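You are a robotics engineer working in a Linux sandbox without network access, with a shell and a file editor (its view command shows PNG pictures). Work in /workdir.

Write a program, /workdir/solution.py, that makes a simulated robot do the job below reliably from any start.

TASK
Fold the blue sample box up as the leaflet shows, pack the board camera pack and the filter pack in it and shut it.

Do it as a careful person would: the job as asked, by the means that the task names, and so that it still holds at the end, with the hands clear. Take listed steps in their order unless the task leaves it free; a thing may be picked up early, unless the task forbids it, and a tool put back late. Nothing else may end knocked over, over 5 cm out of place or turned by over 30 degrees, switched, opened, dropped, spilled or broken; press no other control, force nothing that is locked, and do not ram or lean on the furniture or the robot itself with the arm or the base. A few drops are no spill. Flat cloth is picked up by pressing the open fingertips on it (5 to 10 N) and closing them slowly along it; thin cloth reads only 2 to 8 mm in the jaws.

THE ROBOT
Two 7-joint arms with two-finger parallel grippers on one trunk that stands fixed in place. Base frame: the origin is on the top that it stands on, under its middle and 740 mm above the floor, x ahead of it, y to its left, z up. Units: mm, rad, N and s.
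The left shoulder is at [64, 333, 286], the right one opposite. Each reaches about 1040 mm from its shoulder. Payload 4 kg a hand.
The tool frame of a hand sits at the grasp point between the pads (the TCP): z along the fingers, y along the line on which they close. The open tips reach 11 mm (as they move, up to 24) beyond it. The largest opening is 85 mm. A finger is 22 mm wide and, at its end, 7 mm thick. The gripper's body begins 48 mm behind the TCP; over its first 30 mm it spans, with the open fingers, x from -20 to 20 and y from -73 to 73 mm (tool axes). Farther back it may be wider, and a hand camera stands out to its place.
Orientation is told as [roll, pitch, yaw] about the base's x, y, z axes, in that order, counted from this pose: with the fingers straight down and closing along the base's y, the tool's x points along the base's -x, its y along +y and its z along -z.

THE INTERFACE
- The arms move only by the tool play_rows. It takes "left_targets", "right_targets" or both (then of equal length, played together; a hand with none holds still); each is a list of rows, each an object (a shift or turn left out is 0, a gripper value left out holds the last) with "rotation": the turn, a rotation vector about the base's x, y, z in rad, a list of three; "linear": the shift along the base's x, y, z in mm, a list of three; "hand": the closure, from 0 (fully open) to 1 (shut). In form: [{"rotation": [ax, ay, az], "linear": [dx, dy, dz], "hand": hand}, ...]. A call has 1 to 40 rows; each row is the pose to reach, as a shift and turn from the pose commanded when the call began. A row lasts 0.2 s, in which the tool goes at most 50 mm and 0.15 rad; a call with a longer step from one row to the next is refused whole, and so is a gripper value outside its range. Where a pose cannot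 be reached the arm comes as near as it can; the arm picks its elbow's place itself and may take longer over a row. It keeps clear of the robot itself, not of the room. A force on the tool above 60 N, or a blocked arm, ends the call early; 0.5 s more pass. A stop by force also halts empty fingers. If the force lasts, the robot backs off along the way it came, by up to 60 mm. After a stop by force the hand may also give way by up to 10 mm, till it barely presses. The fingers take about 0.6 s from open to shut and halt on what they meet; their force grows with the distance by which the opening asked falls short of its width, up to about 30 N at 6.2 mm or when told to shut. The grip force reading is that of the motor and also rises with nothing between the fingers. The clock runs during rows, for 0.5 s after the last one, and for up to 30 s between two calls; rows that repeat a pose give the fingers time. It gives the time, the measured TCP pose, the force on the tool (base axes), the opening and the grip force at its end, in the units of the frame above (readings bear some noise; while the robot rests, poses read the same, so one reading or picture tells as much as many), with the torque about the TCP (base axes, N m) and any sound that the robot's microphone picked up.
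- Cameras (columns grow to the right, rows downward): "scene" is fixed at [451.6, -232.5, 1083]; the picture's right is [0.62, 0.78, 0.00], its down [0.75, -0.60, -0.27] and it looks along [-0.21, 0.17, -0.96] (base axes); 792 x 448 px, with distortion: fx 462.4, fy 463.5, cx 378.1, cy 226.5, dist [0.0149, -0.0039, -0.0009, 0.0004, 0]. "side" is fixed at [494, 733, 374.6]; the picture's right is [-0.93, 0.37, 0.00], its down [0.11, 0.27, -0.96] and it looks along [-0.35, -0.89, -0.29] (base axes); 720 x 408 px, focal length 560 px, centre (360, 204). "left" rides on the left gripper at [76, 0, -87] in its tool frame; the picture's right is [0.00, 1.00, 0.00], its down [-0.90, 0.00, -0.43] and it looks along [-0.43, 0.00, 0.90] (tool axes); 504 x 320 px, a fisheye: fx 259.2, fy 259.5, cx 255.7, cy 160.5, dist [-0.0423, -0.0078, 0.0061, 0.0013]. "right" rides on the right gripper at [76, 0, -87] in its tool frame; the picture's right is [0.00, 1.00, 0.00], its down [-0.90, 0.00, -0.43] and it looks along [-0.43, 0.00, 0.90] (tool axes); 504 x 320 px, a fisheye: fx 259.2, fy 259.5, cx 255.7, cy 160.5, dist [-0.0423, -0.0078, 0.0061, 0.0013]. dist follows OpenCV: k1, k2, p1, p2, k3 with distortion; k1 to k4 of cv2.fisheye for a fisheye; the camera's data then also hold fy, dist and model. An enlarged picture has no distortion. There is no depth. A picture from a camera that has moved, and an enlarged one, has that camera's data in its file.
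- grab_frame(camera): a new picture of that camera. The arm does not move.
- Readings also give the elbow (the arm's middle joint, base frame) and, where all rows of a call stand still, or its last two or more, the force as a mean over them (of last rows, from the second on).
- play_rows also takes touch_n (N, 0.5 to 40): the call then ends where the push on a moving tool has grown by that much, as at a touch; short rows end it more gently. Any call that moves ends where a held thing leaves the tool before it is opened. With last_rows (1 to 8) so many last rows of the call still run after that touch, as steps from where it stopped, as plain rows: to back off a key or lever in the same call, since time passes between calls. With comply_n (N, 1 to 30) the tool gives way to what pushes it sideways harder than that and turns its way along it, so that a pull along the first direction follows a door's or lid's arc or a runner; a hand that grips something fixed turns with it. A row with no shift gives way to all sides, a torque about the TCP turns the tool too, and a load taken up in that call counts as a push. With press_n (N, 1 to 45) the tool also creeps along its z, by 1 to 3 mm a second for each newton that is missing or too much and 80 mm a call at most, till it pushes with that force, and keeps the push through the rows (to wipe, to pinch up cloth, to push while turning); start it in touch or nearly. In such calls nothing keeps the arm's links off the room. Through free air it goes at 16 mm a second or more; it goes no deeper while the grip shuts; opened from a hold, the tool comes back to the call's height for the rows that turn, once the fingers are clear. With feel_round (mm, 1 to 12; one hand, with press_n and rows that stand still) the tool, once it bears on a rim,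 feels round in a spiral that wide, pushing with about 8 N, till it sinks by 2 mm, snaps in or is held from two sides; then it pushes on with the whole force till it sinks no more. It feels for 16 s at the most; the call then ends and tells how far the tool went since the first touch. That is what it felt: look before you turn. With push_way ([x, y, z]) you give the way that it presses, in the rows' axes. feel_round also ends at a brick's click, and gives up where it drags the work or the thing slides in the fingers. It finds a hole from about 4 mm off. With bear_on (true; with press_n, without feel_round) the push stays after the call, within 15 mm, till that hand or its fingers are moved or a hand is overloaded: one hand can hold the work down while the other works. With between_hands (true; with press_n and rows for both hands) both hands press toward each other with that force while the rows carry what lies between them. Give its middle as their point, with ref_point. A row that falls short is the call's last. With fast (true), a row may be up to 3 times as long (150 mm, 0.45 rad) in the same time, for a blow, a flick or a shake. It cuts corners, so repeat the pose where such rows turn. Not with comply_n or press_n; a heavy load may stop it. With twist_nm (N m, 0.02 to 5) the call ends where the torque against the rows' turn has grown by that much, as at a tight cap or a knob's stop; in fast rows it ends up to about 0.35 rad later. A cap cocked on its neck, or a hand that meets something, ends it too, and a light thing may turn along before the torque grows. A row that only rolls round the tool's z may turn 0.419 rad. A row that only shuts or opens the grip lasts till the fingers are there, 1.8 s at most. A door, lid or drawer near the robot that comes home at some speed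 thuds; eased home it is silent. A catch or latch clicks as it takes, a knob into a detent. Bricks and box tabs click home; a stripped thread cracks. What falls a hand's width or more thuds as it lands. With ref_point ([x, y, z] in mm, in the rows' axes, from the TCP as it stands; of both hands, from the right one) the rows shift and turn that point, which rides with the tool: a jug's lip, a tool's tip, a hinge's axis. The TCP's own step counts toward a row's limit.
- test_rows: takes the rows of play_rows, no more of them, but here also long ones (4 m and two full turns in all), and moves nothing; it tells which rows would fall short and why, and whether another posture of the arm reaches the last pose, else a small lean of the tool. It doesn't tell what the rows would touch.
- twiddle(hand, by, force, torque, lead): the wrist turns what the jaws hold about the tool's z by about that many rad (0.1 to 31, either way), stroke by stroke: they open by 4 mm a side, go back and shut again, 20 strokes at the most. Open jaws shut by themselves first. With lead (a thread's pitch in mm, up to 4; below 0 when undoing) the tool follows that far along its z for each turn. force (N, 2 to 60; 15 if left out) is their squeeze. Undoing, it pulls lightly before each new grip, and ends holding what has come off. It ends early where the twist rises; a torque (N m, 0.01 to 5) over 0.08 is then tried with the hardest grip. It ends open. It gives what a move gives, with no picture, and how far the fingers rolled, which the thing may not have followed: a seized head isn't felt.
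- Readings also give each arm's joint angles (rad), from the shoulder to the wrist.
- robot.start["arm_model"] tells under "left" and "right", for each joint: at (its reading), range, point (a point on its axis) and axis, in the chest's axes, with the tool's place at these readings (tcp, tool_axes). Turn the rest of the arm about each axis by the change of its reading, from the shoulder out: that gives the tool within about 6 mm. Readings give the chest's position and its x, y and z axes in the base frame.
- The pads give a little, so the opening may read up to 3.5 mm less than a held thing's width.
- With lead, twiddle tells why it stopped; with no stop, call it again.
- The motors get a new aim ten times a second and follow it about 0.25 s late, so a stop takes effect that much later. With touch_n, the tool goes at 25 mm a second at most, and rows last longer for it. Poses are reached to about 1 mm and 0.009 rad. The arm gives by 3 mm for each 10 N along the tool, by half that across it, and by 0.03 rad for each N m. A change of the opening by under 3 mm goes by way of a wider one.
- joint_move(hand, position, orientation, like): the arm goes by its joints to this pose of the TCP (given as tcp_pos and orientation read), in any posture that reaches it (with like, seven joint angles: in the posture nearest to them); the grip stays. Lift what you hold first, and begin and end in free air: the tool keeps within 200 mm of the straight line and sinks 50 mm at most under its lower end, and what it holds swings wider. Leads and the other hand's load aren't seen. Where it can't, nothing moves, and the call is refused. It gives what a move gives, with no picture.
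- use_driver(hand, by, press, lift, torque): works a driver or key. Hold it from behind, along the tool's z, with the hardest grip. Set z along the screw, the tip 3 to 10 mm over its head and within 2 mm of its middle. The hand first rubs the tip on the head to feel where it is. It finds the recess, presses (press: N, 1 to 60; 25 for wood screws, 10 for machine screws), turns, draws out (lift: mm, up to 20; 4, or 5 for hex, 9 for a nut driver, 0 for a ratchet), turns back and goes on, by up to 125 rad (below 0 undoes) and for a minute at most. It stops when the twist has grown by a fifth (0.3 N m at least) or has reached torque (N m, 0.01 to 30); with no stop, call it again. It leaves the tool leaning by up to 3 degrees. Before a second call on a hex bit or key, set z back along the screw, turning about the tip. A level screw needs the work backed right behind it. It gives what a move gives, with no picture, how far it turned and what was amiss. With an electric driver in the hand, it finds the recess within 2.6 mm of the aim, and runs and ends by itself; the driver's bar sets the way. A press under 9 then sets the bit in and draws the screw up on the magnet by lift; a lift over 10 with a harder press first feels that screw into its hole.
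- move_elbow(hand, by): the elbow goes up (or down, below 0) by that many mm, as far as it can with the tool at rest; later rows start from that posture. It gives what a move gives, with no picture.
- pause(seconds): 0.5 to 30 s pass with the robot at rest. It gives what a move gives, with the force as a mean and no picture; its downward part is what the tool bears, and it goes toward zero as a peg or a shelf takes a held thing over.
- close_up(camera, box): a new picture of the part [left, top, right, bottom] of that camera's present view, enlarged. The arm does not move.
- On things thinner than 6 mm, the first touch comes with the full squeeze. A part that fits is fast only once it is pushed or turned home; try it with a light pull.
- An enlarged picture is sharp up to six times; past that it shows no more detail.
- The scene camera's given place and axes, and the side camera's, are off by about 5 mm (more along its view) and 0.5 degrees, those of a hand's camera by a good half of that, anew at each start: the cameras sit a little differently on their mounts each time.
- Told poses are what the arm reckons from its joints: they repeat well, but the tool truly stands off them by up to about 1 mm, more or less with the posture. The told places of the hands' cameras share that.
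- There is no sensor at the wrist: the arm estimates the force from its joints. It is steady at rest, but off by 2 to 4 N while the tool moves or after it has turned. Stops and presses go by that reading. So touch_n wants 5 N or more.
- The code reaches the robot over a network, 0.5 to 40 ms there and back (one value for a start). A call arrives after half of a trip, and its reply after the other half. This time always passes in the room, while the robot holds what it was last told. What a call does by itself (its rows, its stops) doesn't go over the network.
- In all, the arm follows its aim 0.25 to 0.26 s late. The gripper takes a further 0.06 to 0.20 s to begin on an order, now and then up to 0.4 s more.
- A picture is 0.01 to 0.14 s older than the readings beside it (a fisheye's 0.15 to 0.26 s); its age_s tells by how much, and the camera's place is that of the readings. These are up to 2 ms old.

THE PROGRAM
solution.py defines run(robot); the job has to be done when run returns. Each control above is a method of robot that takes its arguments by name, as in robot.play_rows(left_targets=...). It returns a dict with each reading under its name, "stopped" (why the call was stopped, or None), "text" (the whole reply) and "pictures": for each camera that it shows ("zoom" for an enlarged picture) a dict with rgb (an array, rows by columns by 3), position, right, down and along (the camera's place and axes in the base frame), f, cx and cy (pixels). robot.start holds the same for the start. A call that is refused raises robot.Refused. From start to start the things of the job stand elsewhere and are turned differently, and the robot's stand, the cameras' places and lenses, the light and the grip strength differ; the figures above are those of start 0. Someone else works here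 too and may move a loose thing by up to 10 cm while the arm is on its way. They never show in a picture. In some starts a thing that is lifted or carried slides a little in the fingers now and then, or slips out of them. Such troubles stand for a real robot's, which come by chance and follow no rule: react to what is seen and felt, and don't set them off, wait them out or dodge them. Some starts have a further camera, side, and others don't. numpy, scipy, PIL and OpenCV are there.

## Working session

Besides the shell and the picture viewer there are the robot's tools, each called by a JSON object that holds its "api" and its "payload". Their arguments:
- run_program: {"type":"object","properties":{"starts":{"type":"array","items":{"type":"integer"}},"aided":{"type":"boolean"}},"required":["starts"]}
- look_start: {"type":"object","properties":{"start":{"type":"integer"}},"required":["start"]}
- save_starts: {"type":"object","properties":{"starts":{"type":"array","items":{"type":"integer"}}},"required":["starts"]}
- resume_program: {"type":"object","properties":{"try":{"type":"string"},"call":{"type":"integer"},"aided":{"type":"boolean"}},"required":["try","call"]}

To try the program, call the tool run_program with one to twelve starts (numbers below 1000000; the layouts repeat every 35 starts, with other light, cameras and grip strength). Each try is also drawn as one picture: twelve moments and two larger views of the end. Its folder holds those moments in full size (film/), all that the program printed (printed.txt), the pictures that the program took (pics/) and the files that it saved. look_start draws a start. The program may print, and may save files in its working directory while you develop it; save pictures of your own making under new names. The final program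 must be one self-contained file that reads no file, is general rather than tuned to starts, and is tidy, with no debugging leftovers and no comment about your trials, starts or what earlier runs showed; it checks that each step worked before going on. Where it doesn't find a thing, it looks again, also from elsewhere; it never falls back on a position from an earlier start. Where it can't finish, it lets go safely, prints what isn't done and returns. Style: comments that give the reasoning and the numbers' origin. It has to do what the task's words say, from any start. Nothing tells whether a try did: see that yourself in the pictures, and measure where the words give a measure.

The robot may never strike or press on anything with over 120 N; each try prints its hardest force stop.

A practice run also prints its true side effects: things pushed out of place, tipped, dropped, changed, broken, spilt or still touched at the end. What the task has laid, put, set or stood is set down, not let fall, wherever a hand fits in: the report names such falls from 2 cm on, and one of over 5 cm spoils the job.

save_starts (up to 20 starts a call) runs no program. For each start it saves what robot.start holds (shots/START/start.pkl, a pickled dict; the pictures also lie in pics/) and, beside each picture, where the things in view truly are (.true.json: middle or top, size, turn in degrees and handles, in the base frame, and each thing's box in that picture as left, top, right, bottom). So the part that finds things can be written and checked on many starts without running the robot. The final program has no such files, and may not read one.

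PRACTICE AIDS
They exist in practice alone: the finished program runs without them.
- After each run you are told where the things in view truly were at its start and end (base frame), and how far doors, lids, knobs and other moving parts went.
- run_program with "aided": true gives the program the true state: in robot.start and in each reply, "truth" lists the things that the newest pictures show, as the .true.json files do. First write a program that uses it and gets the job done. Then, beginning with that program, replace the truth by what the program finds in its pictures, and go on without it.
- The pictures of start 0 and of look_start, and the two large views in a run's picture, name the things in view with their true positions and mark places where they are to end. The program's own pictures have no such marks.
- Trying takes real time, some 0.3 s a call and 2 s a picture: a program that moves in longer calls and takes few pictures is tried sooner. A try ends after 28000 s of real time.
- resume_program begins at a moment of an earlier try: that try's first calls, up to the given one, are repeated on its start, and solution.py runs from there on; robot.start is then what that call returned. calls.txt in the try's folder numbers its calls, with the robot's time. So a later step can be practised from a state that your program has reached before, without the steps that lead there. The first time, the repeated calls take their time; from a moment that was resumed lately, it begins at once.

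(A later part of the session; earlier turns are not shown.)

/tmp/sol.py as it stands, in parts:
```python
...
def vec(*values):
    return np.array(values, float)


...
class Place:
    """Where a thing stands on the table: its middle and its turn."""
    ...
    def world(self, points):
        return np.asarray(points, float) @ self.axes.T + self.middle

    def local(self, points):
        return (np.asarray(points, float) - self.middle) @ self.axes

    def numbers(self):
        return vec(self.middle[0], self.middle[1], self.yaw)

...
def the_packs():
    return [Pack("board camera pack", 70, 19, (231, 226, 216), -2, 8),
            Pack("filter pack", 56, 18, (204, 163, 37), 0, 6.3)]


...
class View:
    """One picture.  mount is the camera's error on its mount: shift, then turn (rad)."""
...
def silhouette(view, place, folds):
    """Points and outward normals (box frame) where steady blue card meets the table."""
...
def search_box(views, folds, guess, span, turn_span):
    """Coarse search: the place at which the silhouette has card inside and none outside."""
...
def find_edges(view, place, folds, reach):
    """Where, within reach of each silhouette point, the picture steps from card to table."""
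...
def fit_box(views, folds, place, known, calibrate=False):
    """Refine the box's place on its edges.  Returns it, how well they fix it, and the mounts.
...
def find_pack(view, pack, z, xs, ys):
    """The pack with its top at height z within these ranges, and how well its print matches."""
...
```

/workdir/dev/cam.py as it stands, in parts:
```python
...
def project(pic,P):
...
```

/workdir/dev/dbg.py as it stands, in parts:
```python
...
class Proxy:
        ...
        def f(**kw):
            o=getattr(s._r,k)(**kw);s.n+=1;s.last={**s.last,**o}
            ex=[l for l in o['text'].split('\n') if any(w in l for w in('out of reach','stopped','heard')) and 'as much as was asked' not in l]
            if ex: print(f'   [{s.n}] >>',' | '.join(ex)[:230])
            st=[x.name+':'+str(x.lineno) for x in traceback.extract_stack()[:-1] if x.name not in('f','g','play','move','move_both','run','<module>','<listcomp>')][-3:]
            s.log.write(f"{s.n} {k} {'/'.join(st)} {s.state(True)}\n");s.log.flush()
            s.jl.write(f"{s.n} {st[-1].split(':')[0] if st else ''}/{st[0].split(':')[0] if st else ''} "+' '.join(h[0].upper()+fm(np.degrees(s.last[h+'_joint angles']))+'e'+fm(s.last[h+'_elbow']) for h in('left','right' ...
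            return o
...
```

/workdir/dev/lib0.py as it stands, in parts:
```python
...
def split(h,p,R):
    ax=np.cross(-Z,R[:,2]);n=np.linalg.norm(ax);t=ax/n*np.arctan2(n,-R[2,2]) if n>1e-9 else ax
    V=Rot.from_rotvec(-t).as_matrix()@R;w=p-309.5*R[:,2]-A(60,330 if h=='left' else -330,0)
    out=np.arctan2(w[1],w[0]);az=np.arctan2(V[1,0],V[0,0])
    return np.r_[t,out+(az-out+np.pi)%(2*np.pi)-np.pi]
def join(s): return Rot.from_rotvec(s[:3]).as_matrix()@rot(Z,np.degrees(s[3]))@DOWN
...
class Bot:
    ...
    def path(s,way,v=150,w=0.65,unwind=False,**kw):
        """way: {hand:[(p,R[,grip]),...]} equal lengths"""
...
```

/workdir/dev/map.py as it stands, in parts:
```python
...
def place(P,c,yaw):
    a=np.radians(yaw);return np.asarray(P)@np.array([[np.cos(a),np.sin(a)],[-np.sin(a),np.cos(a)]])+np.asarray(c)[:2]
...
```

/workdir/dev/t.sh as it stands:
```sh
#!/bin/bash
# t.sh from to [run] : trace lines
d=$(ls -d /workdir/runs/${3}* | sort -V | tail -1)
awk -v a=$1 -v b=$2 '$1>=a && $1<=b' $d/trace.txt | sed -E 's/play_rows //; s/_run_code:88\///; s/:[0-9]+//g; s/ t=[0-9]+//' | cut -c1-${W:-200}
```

View /workdir/runs/040_start32/film.png

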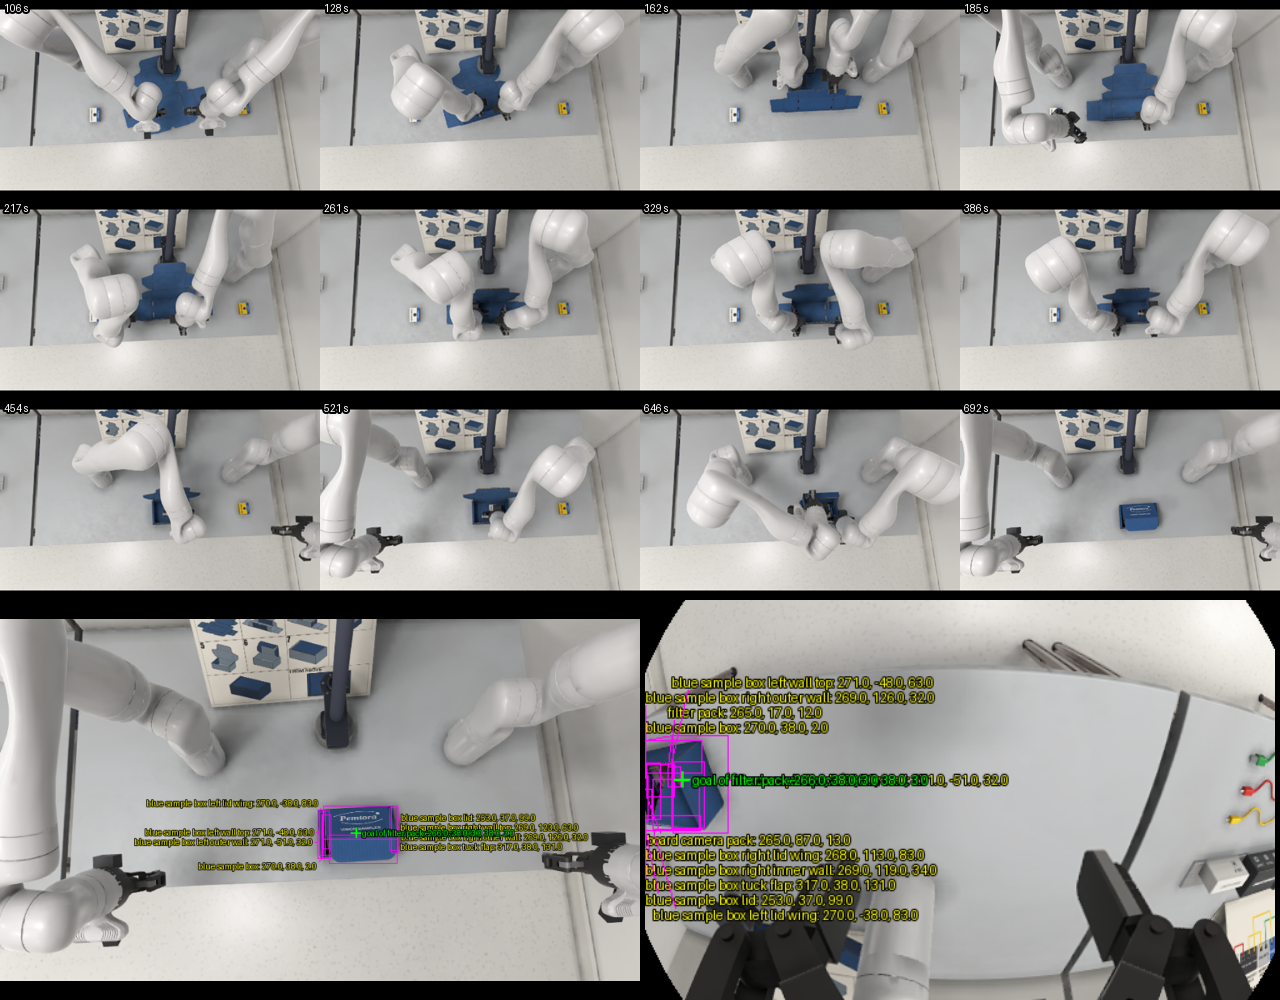

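```bash
cd /workdir/dev; sed -n '60,200p' steps.py | grep -n -A22 "def tuck\|def shut"; grep -v '^ *$' /workdir/runs/031*/printed.txt | sed -E 's/ (F=90|F=89|[lr][fb]e=(90|89)|[lr]o=(90|89)|[lr]t=..|[lr]i=[0-9]+)//g'| cut -c1-190 | head -40;  W=300 ./t.sh 300 309 | sed -E 's/ (F=90|F=89|[lr][fb]e=(90|89)|[lr]o=(90|89)|[lr]t=..|[lr]i=[0-9]+)//g'
```

```text
26:def tuck(b,h='right',x=-40):
27-    def P(eps,t,r=24,g=None): Rt=rot(X,t+90-eps);return b.W(lidpt(eps,0,0,0)[2]+x*X+Rt@A(0,0,r),Rt@tool(180),g)
28-    b.mv(h,b.W([-170,0,260],tool(180),G(60)),P(94,0,85),P(94,0));b.grip(h,1);b.say('tuck held',[h])
29-    b.mv(h,*[P(94,t) for t in range(10,101,10)]);b.wait(5);b.look('scene');b.look('side');b.say('tuck peak',[h])
30-    b.mv(h,*[P(e,e+2) for e in range(88,39,-8)],v=80);b.wait(3);b.look('scene');b.look('side');b.say('lid fwd',[h])
31-    b.mv(h,P(52,54));b.grip(h,G(30));b.mv(h,P(52,54,80));b.look('scene');b.look('side');b.say('tuck free',[h])
32:def shut(b,h='right',x=-35):
33-    def P(eps,T,lean,w,d=None):
34-        p,R=astride(eps,T,lean,w,depth=d);return WT(b,p+x*X,R,w,G(w))
35-    p,R=astride(90,55,0,85,depth=22);p=p+A(x,30,0)
36-    b.mv(h,WT(b,p+A(0,0,75),R,85,0),WT(b,p,R,85));b.say('astride',[h])
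37-    b.mv(h,*[P(e,55,np.interp(e,(44,88),(-10,0)),85,np.interp(e,(44,90),(9,22))) for e in np.linspace(88,44,6)],v=60);b.look('scene');b.look('side');b.say('eps48',[h])
38-    b.mv(h,*[P(44,55,-10,w,9) for w in np.linspace(80,34,10)],v=40);b.look('scene');b.say('narrow',[h])
39-    b.mv(h,*[P(e,T,l,34) for e,T,l in np.linspace((44,62,-9),(42,118,16),8)],v=40);b.look('scene');b.look('side');b.say('T118',[h])
40-    b.mv(h,*[P(e,T,l,34) for e,T,l in np.linspace((38,118,20),(23,112,30),4)],v=40);b.look('scene');b.look('side');b.say('entered',[h])
41-    def Pa(eps,lean,w):
42-        R=rot(X,lean)@tool(180);return WT(b,lidpt(eps,90,28,0,90)[0]+x*X+rot(X,lean)@A(0,-w/2,0),R,w,G(w))
43-    b.mv(h,Pa(22,15,38),Pa(20,0,44),Pa(14,0,44),Pa(8,0,44),Pa(3,0,44),v=40);b.look('scene');b.say('eps3',[h])
44-    b.by(h,[0,0,-12],touch_n=8,v=15);b.wait(3);b.look('scene');b.say('pressed',[h]);print(b.Q.T@(b.pose(h)[0]+tiplen(44)*b.pose(h)[1][:,2]-b.c))
45-    b.by(h,[0,0,60]);b.look('scene');b.say('off',[h])
[4] tuck free t=670 R e(-0.5 -0.2 -0.4) F(1.3 0.1 -1.1) o25 box(275 40 2)90,0 B=86 rw=91 lw=92 T=57
[11] pin t=682 L e(0.0 0.0 0.0) F(-3.1 1.2 25.3) o0 box(275 40 2)90,0 B=86 rw=91 lw=92 T=57
[12] astride t=684 R e(-1.0 0.3 -0.9) F(1.4 -0.5 -0.6) o85 box(275 40 2)90,0 B=86 rw=91 lw=92 T=57
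[15] eps48 t=687 R e(-0.9 0.3 0.1) F(-0.3 1.8 1.0) o85 box(280 37 2)93,0 L=40 rw=91 lw=92 T=57
[17] narrow t=690 R e(1.0 0.5 1.6) F(4.6 -0.3 2.1) o32 box(282 36 2)94,0 L=40 rw=91 lw=92 T=77
   >> stopped in row 4 (right hand): the held thing left the tool; the commanded pose is now the measured one
[20] T118 t=691 R e(0.0 0.0 0.0) F(2.7 1.1 2.3) o35 box(282 36 2)94,0 L=39 rw=91 lw=92 T=82
[23] entered t=693 R e(-0.2 0.8 1.6) F(4.1 1.7 3.4) o36 box(281 37 2)93,0 L=60 rw=91 lw=92 T=122
[25] eps3 t=696 R e(-1.1 -0.2 0.3) F(1.8 1.1 1.3) o44 box(281 37 2)93,0 L=84 rw=91 lw=92 T=95
[28] pressed t=701 R e(0.0 0.0 0.1) F(-0.9 -0.6 2.1) o44 box(281 37 2)93,0 L=91 rw=91 lw=92 T=88
[-35.6 -43.8  60.8]
[30] off t=702 R e(-1.1 0.0 -0.6) F(-0.8 -0.4 -0.5) o44 box(281 37 2)93,0 L=91 rw=91 lw=92 T=88
[35] end t=728 box(281 37 2)93,0 L=91 rw=91 lw=92
300 wings/fold_wing L(297 125 56) F(-2 -0 -2) o10 R(266 -100 179) F(2 2 -1) o0 box(265 40 2)90,0 B=87 L=-1 rw=95 lw=95
301 tuck/carry L(284 125 56) F(1 0 -1) o10 R(266 -99 180) F(2 1 -2) o0 box(252 40 2)90,0 B=87 L=-1 rw=95 lw=95
302 tuck/crease_tuck L(284 125 55) F(0 0 -2) o10 R(181 -10 214) F(0 3 -1) o60 box(252 40 2)90,0 B=87 L=-1 rw=95 lw=95
303 crease_tuck/grasp/set_jaws L(284 125 55) F(0 -1 -2) o10 R(181 -10 214) F(0 2 -2) o3 box(252 40 2)90,0 B=87 L=-2 rw=95 lw=95 T=1
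304 tuck/crease_tuck L(284 125 55) F(-3 -0 -1) o10 R(227 -10 191) F(3 0 1) o3 box(251 40 2)90,0 B=87 L=-1 rw=95 lw=95 T=64
305 pause tuck/crease_tuck/wait L(284 125 55) F(-3 0 -1) o10 R(227 -10 191) F(3 1 1) o3 box(251 40 2)90,0 B=87 L=-1 rw=95 lw=95 T=64
306 tuck/crease_tuck L(284 125 55) F(-1 1 -1) o10 R(214 -10 205) F(3 0 -2) o3 box(252 40 2)90,0 B=87 L=-2 rw=95 lw=95 T=41
307 crease_tuck/let_go/set_jaws L(284 125 55) F(-2 -0 -1) o10 R(214 -10 205) F(1 1 -2) o25 box(252 40 2)90,0 B=87 L=-1 rw=95 lw=95 T=35
308 tuck/crease_tuck/let_go L(284 125 55) F(-2 0 -2) o10 R(251 -11 259) F(0 2 -2) o25 box(252 40 2)90,0 B=87 L=-1 rw=95 lw=95 T=35
309 tuck/carry L(300 125 56) F(-3 -1 -1) o10 R(251 -10 258) F(-0 2 -1) o25 box(267 40 2)90,0 B=87 L=-1 rw=95 lw=95 T=35
```

```bash
cd /workdir/dev; cat cam.py | head -30; ls /workdir/runs/040*/pics | grep png | tail -32 | tr '\n' ' '; grep -c grab_frame /workdir/runs/040*/trace.txt
cat > lv.py <<'EOF'
# lv.py run [n,n..] : redo the locates of a run and draw them
import sys,glob,pickle,json,os
src=''.join(open(f).read() for f in sorted(glob.glob('/workdir/dev/src/*.py')));exec(src)
from PIL import Image
np.set_printoptions(precision=1,suppress=True,linewidth=200)
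def load(d,n):
    L=pickle.load(open(f'{d}/loc{n:03d}.pkl','rb'));_,cams,box,folds,b=L[:5]
    if len(L)>5: return [View(c,p,m) for (c,m),p in zip(cams,L[5]['pics'])],L[5]['guess'],folds,b,L[5]['known']
    g=[int(l.split()[0]) for l in open(d+'/trace.txt') if 'grab_frame' in l];P=sorted(glob.glob(d+'/pics/*.png'))[-len(g):]
    own=[p for k,p in zip(g,P) if k<=n][-len(cams):];V=[]
    for (c,m),p in zip(cams,own):
        assert c in p;J=json.load(open(p[:-4]+'.json'));J['rgb']=np.array(Image.open(p).convert('RGB'));V.append(View(c,J,m))
    return V,box,folds,b,None
def draw(v,place,folds,k=3):
    im=cv2.resize(np.uint8(np.clip(v.rgb*1.3,0,255)),None,fx=k,fy=k,interpolation=cv2.INTER_CUBIC)
    p,n=silhouette(v,place,folds);px=v.project(place.world(p))
    for q in px: cv2.circle(im,tuple(np.int32((q+.5)*k)),1,(255,0,0),-1)
    for q in find_edges(v,place,folds,4)[2]: cv2.circle(im,tuple(np.int32((q+.5)*k)),1,(0,255,0),-1)
    c=np.int32(np.clip(v.project(place.world(vec(0,20,30))),(110,80),(np.array(v.rgb.shape[1::-1])-(110,80)))*k)
    return im[c[1]-80*k:c[1]+80*k,c[0]-110*k:c[0]+110*k]
if __name__=='__main__':
    d=glob.glob(f'/workdir/runs/{sys.argv[1]}*')[0];ims=[]
    N=eval(sys.argv[2]) if len(sys.argv)>2 else sorted(int(f[-7:-4]) for f in glob.glob(d+'/loc*.pkl'))
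    for n in N:
        V,box,folds,b,known=load(d,n);T=Place(*b['centre'][:2],b['yaw'])
        g=search_box(V,folds,Place(*box),15,0 if known else 5);pl,f,_=fit_box(V,folds,g,known and (Place(*known[0]),known[1]))
        print(n,[v.camera for v in V],'guess',g.numbers()-T.numbers(),'err',pl.numbers()-T.numbers(),round(f))
        ims+=[draw(v,T,folds) for v in V]
    ims=ims[:9]
    while len(ims)%3: ims.append(ims[0]*0)
    Image.fromarray(np.vstack([np.hstack(ims[i:i+3]) for i in range(0,len(ims),3)])).save('/workdir/dev/a.png')
EOF
python3 lv.py 040 "[90,121,179,204,255,267,272,317]"
```

```text
import numpy as np, cv2, json
def loadpic(p):
    d=json.load(open(p[:-4]+'.json')); d['rgb']=cv2.imread(p)[:,:,::-1].copy(); return d
def project(pic,P):
    P=np.asarray(P,float); sh=P.shape[:-1]
    d=P.reshape(-1,3)-np.asarray(pic['position'])
    X=d@np.asarray(pic['right']);Y=d@np.asarray(pic['down']);Z=d@np.asarray(pic['along'])
    k=pic.get('dist');fx=pic['f'];fy=pic.get('fy',fx)
    if pic.get('model')=='fisheye':
        r=np.hypot(X,Y)+1e-9;t=np.arctan2(r,Z)
        td=t*(1+k[0]*t**2+k[1]*t**4+k[2]*t**6+k[3]*t**8)
        x=X/r*td;y=Y/r*td
    else:
        x=X/Z;y=Y/Z
        if k is not None:
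            r2=x*x+y*y;s=1+k[0]*r2+k[1]*r2**2+k[4]*r2**3
            x,y=x*s+2*k[2]*x*y+k[3]*(r2+2*x*x),y*s+k[2]*(r2+2*y*y)+2*k[3]*x*y
    return np.stack([fx*x+pic['cx'],fy*y+pic['cy']],-1).reshape(*sh,2)
def ortho(pic,o,ex,ey,xr,yr,res):
    xs=np.arange(xr[0],xr[1],res);ys=np.arange(yr[1],yr[0],-res)
    P=np.asarray(o,float)+xs[None,:,None]*np.asarray(ex)+ys[:,None,None]*np.asarray(ey)
    uv=project(pic,P).astype(np.float32)
    return cv2.remap(pic['rgb'],uv[...,0],uv[...,1],cv2.INTER_CUBIC)
065_right.png 114_right.png 116_right.png 117_scene.png 150_right.png 174_left.png 192_left.png 216_right.png 242_left.png 243_right.png 247_right.png 262_scene.png 263_left.png 264_right.png 266_left.png 276_left.png 282_left.png 297_left.png 299_left.png 310_left.png 315_left.png 334_right.png 363_right.png 377_left.png 378_right.png 380_scene.png 25
90 ['right'] guess [ 1. -1.  0.] err [ 0.2  4.1 -0.1] 0
121 ['right'] guess [ 0.1  0.5 -0.1] err [ 0.2  0.5 -0.1] 14
179 ['right'] guess [-0.5  2.1 -0.1] err [-0.5  2.  -0. ] 17
204 ['left', 'right'] guess [ 0.6 -0.  -0.6] err [ 0.7  0.1 -0.5] 42
255 ['left'] guess [-1.3 -1.3 -1.6] err [-1.1 -0.7 -1.6] 17
267 ['left'] guess [-0.7 -2.4 -0.9] err [-0.3 -0.9 -1.2] 18
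272 ['left'] guess [-0.8 -1.8 -0. ] err [-0.8 -2.1 -0.8] 13
317 ['right'] guess [-0.1 -0.1  0.2] err [-0.4  0.3  0.2] 27
```

View /workdir/dev/a.png

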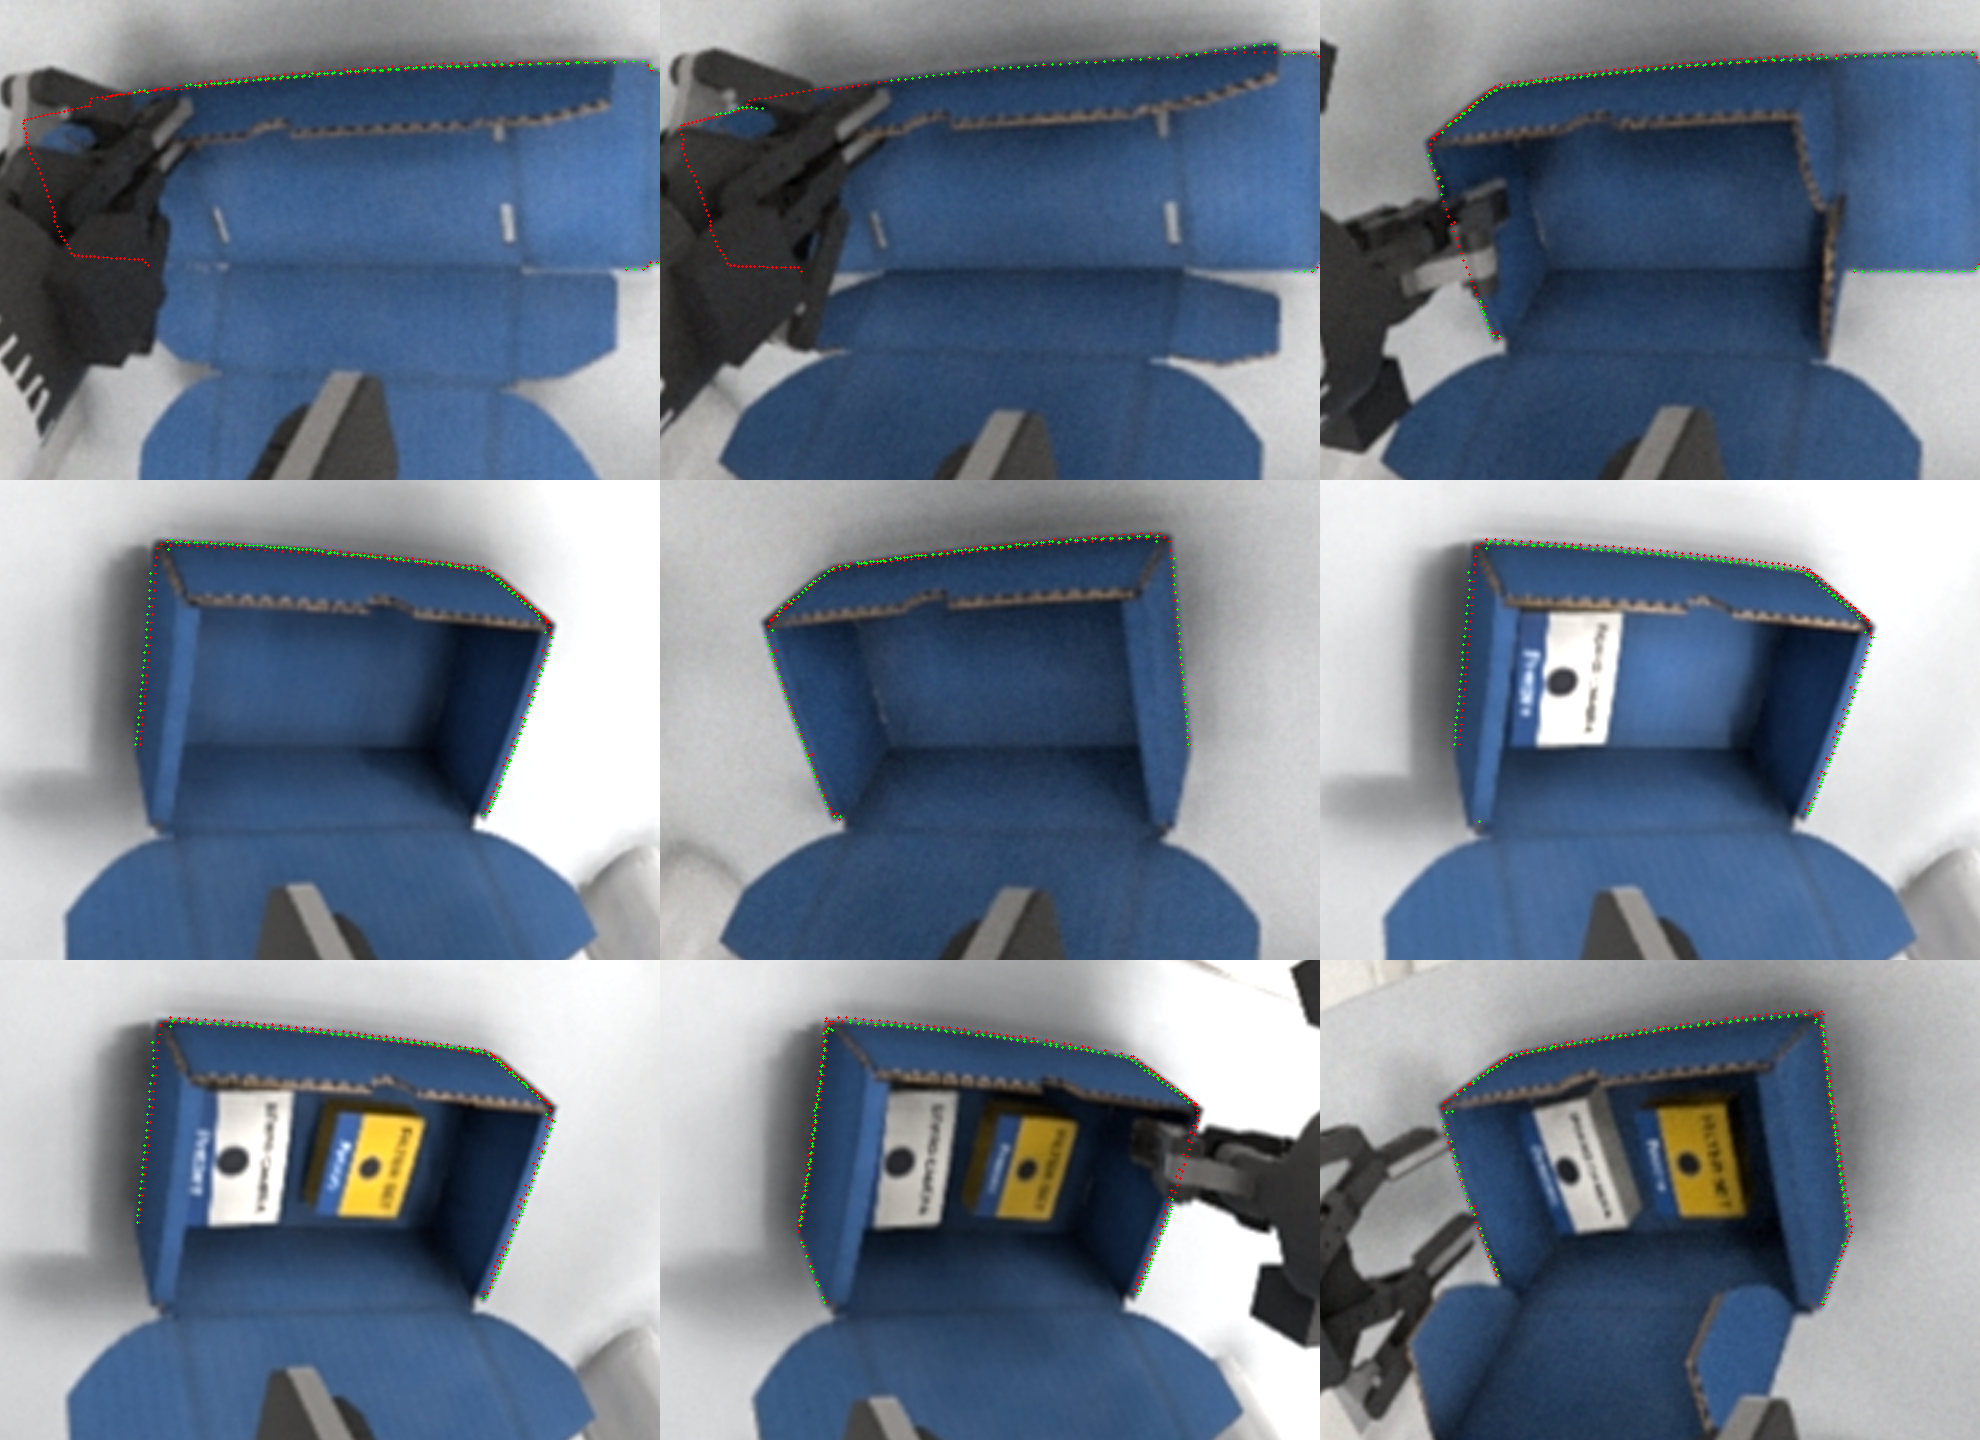

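```bash
cd /workdir/dev; cat > /tmp/t.py <<'EOF'
import sys;sys.path.insert(0,'/workdir/dev')
from lv import *
d=glob.glob('/workdir/runs/040*')[0]
for n in (255,267,272,290,317):
    V,box,folds,b,_=load(d,n);T=Place(*b['centre'][:2],b['yaw'])
    for p in the_packs():
        pl,m=find_pack(V[0],p,3+p.height,(T.middle[0]-50,T.middle[0]+50),(T.middle[1]-80,T.middle[1]+80));print(n,p.name[:6],T.local(pl.middle),round(pl.yaw),round(m,2))
V,box,folds,b,_=load(d,90);T=Place(*b['centre'][:2],b['yaw']);v=V[0]
p,n=silhouette(v,T,folds);print(folds,len(p),p[p[:,0]<-200][:8]);e=find_edges(v,T,folds,4);print(e[0][e[0][:,0]<-200])
pp=v.project(T.world(vec(-214,0,3)));print(pp);x,y=np.int32(pp);print(v.card[y,x-5:x+6],v.bright[y,x-5:x+6])
EOF
python3 /tmp/t.py
```

```text
255 board  [44.3  4.6  0. ] -177 0.95Traceback (most recent call last):
  File "/tmp/t.py", line 7, in <module>
    pl,m=find_pack(V[0],p,3+p.height,(T.middle[0]-50,T.middle[0]+50),(T.middle[1]-80,T.middle[1]+80));print(n,p.name[:6],T.local(pl.middle),round(pl.yaw),round(m,2))
                                                                                                                                 ^^^^^^^^^
AttributeError: 'NoneType' object has no attribute 'middle'
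```

```bash
cd /workdir/dev; ls; wc -l src/*
```

```text
a.png
b.png
b.sh
cam.py
dbg.py
e1.py
e10.py
e11.py
e12.py
e13.py
e14.py
e15.py
e16.py
e17.py
e18.py
e19.py
e2.py
e20.py
e21.py
e22.py
e3.py
e4.py
e5.py
e6.py
e7.py
e8.py
e9.py
ed.py
geo.py
ik.py
lib0.py
lv.py
m0.png
m1.png
m2.png
map.py
mock.py
model.py
mont.py
ov.py
p.sh
q.sh
run.sh
src
steps.py
t.sh
t1.py
t2.py
t3.py
t4.py
tv.py
z.py
  193 src/1_geo.py
  213 src/2_see.py
  265 src/3_arms.py
  512 src/4_job.py
  465 src/5_fold.py
 1648 total
```

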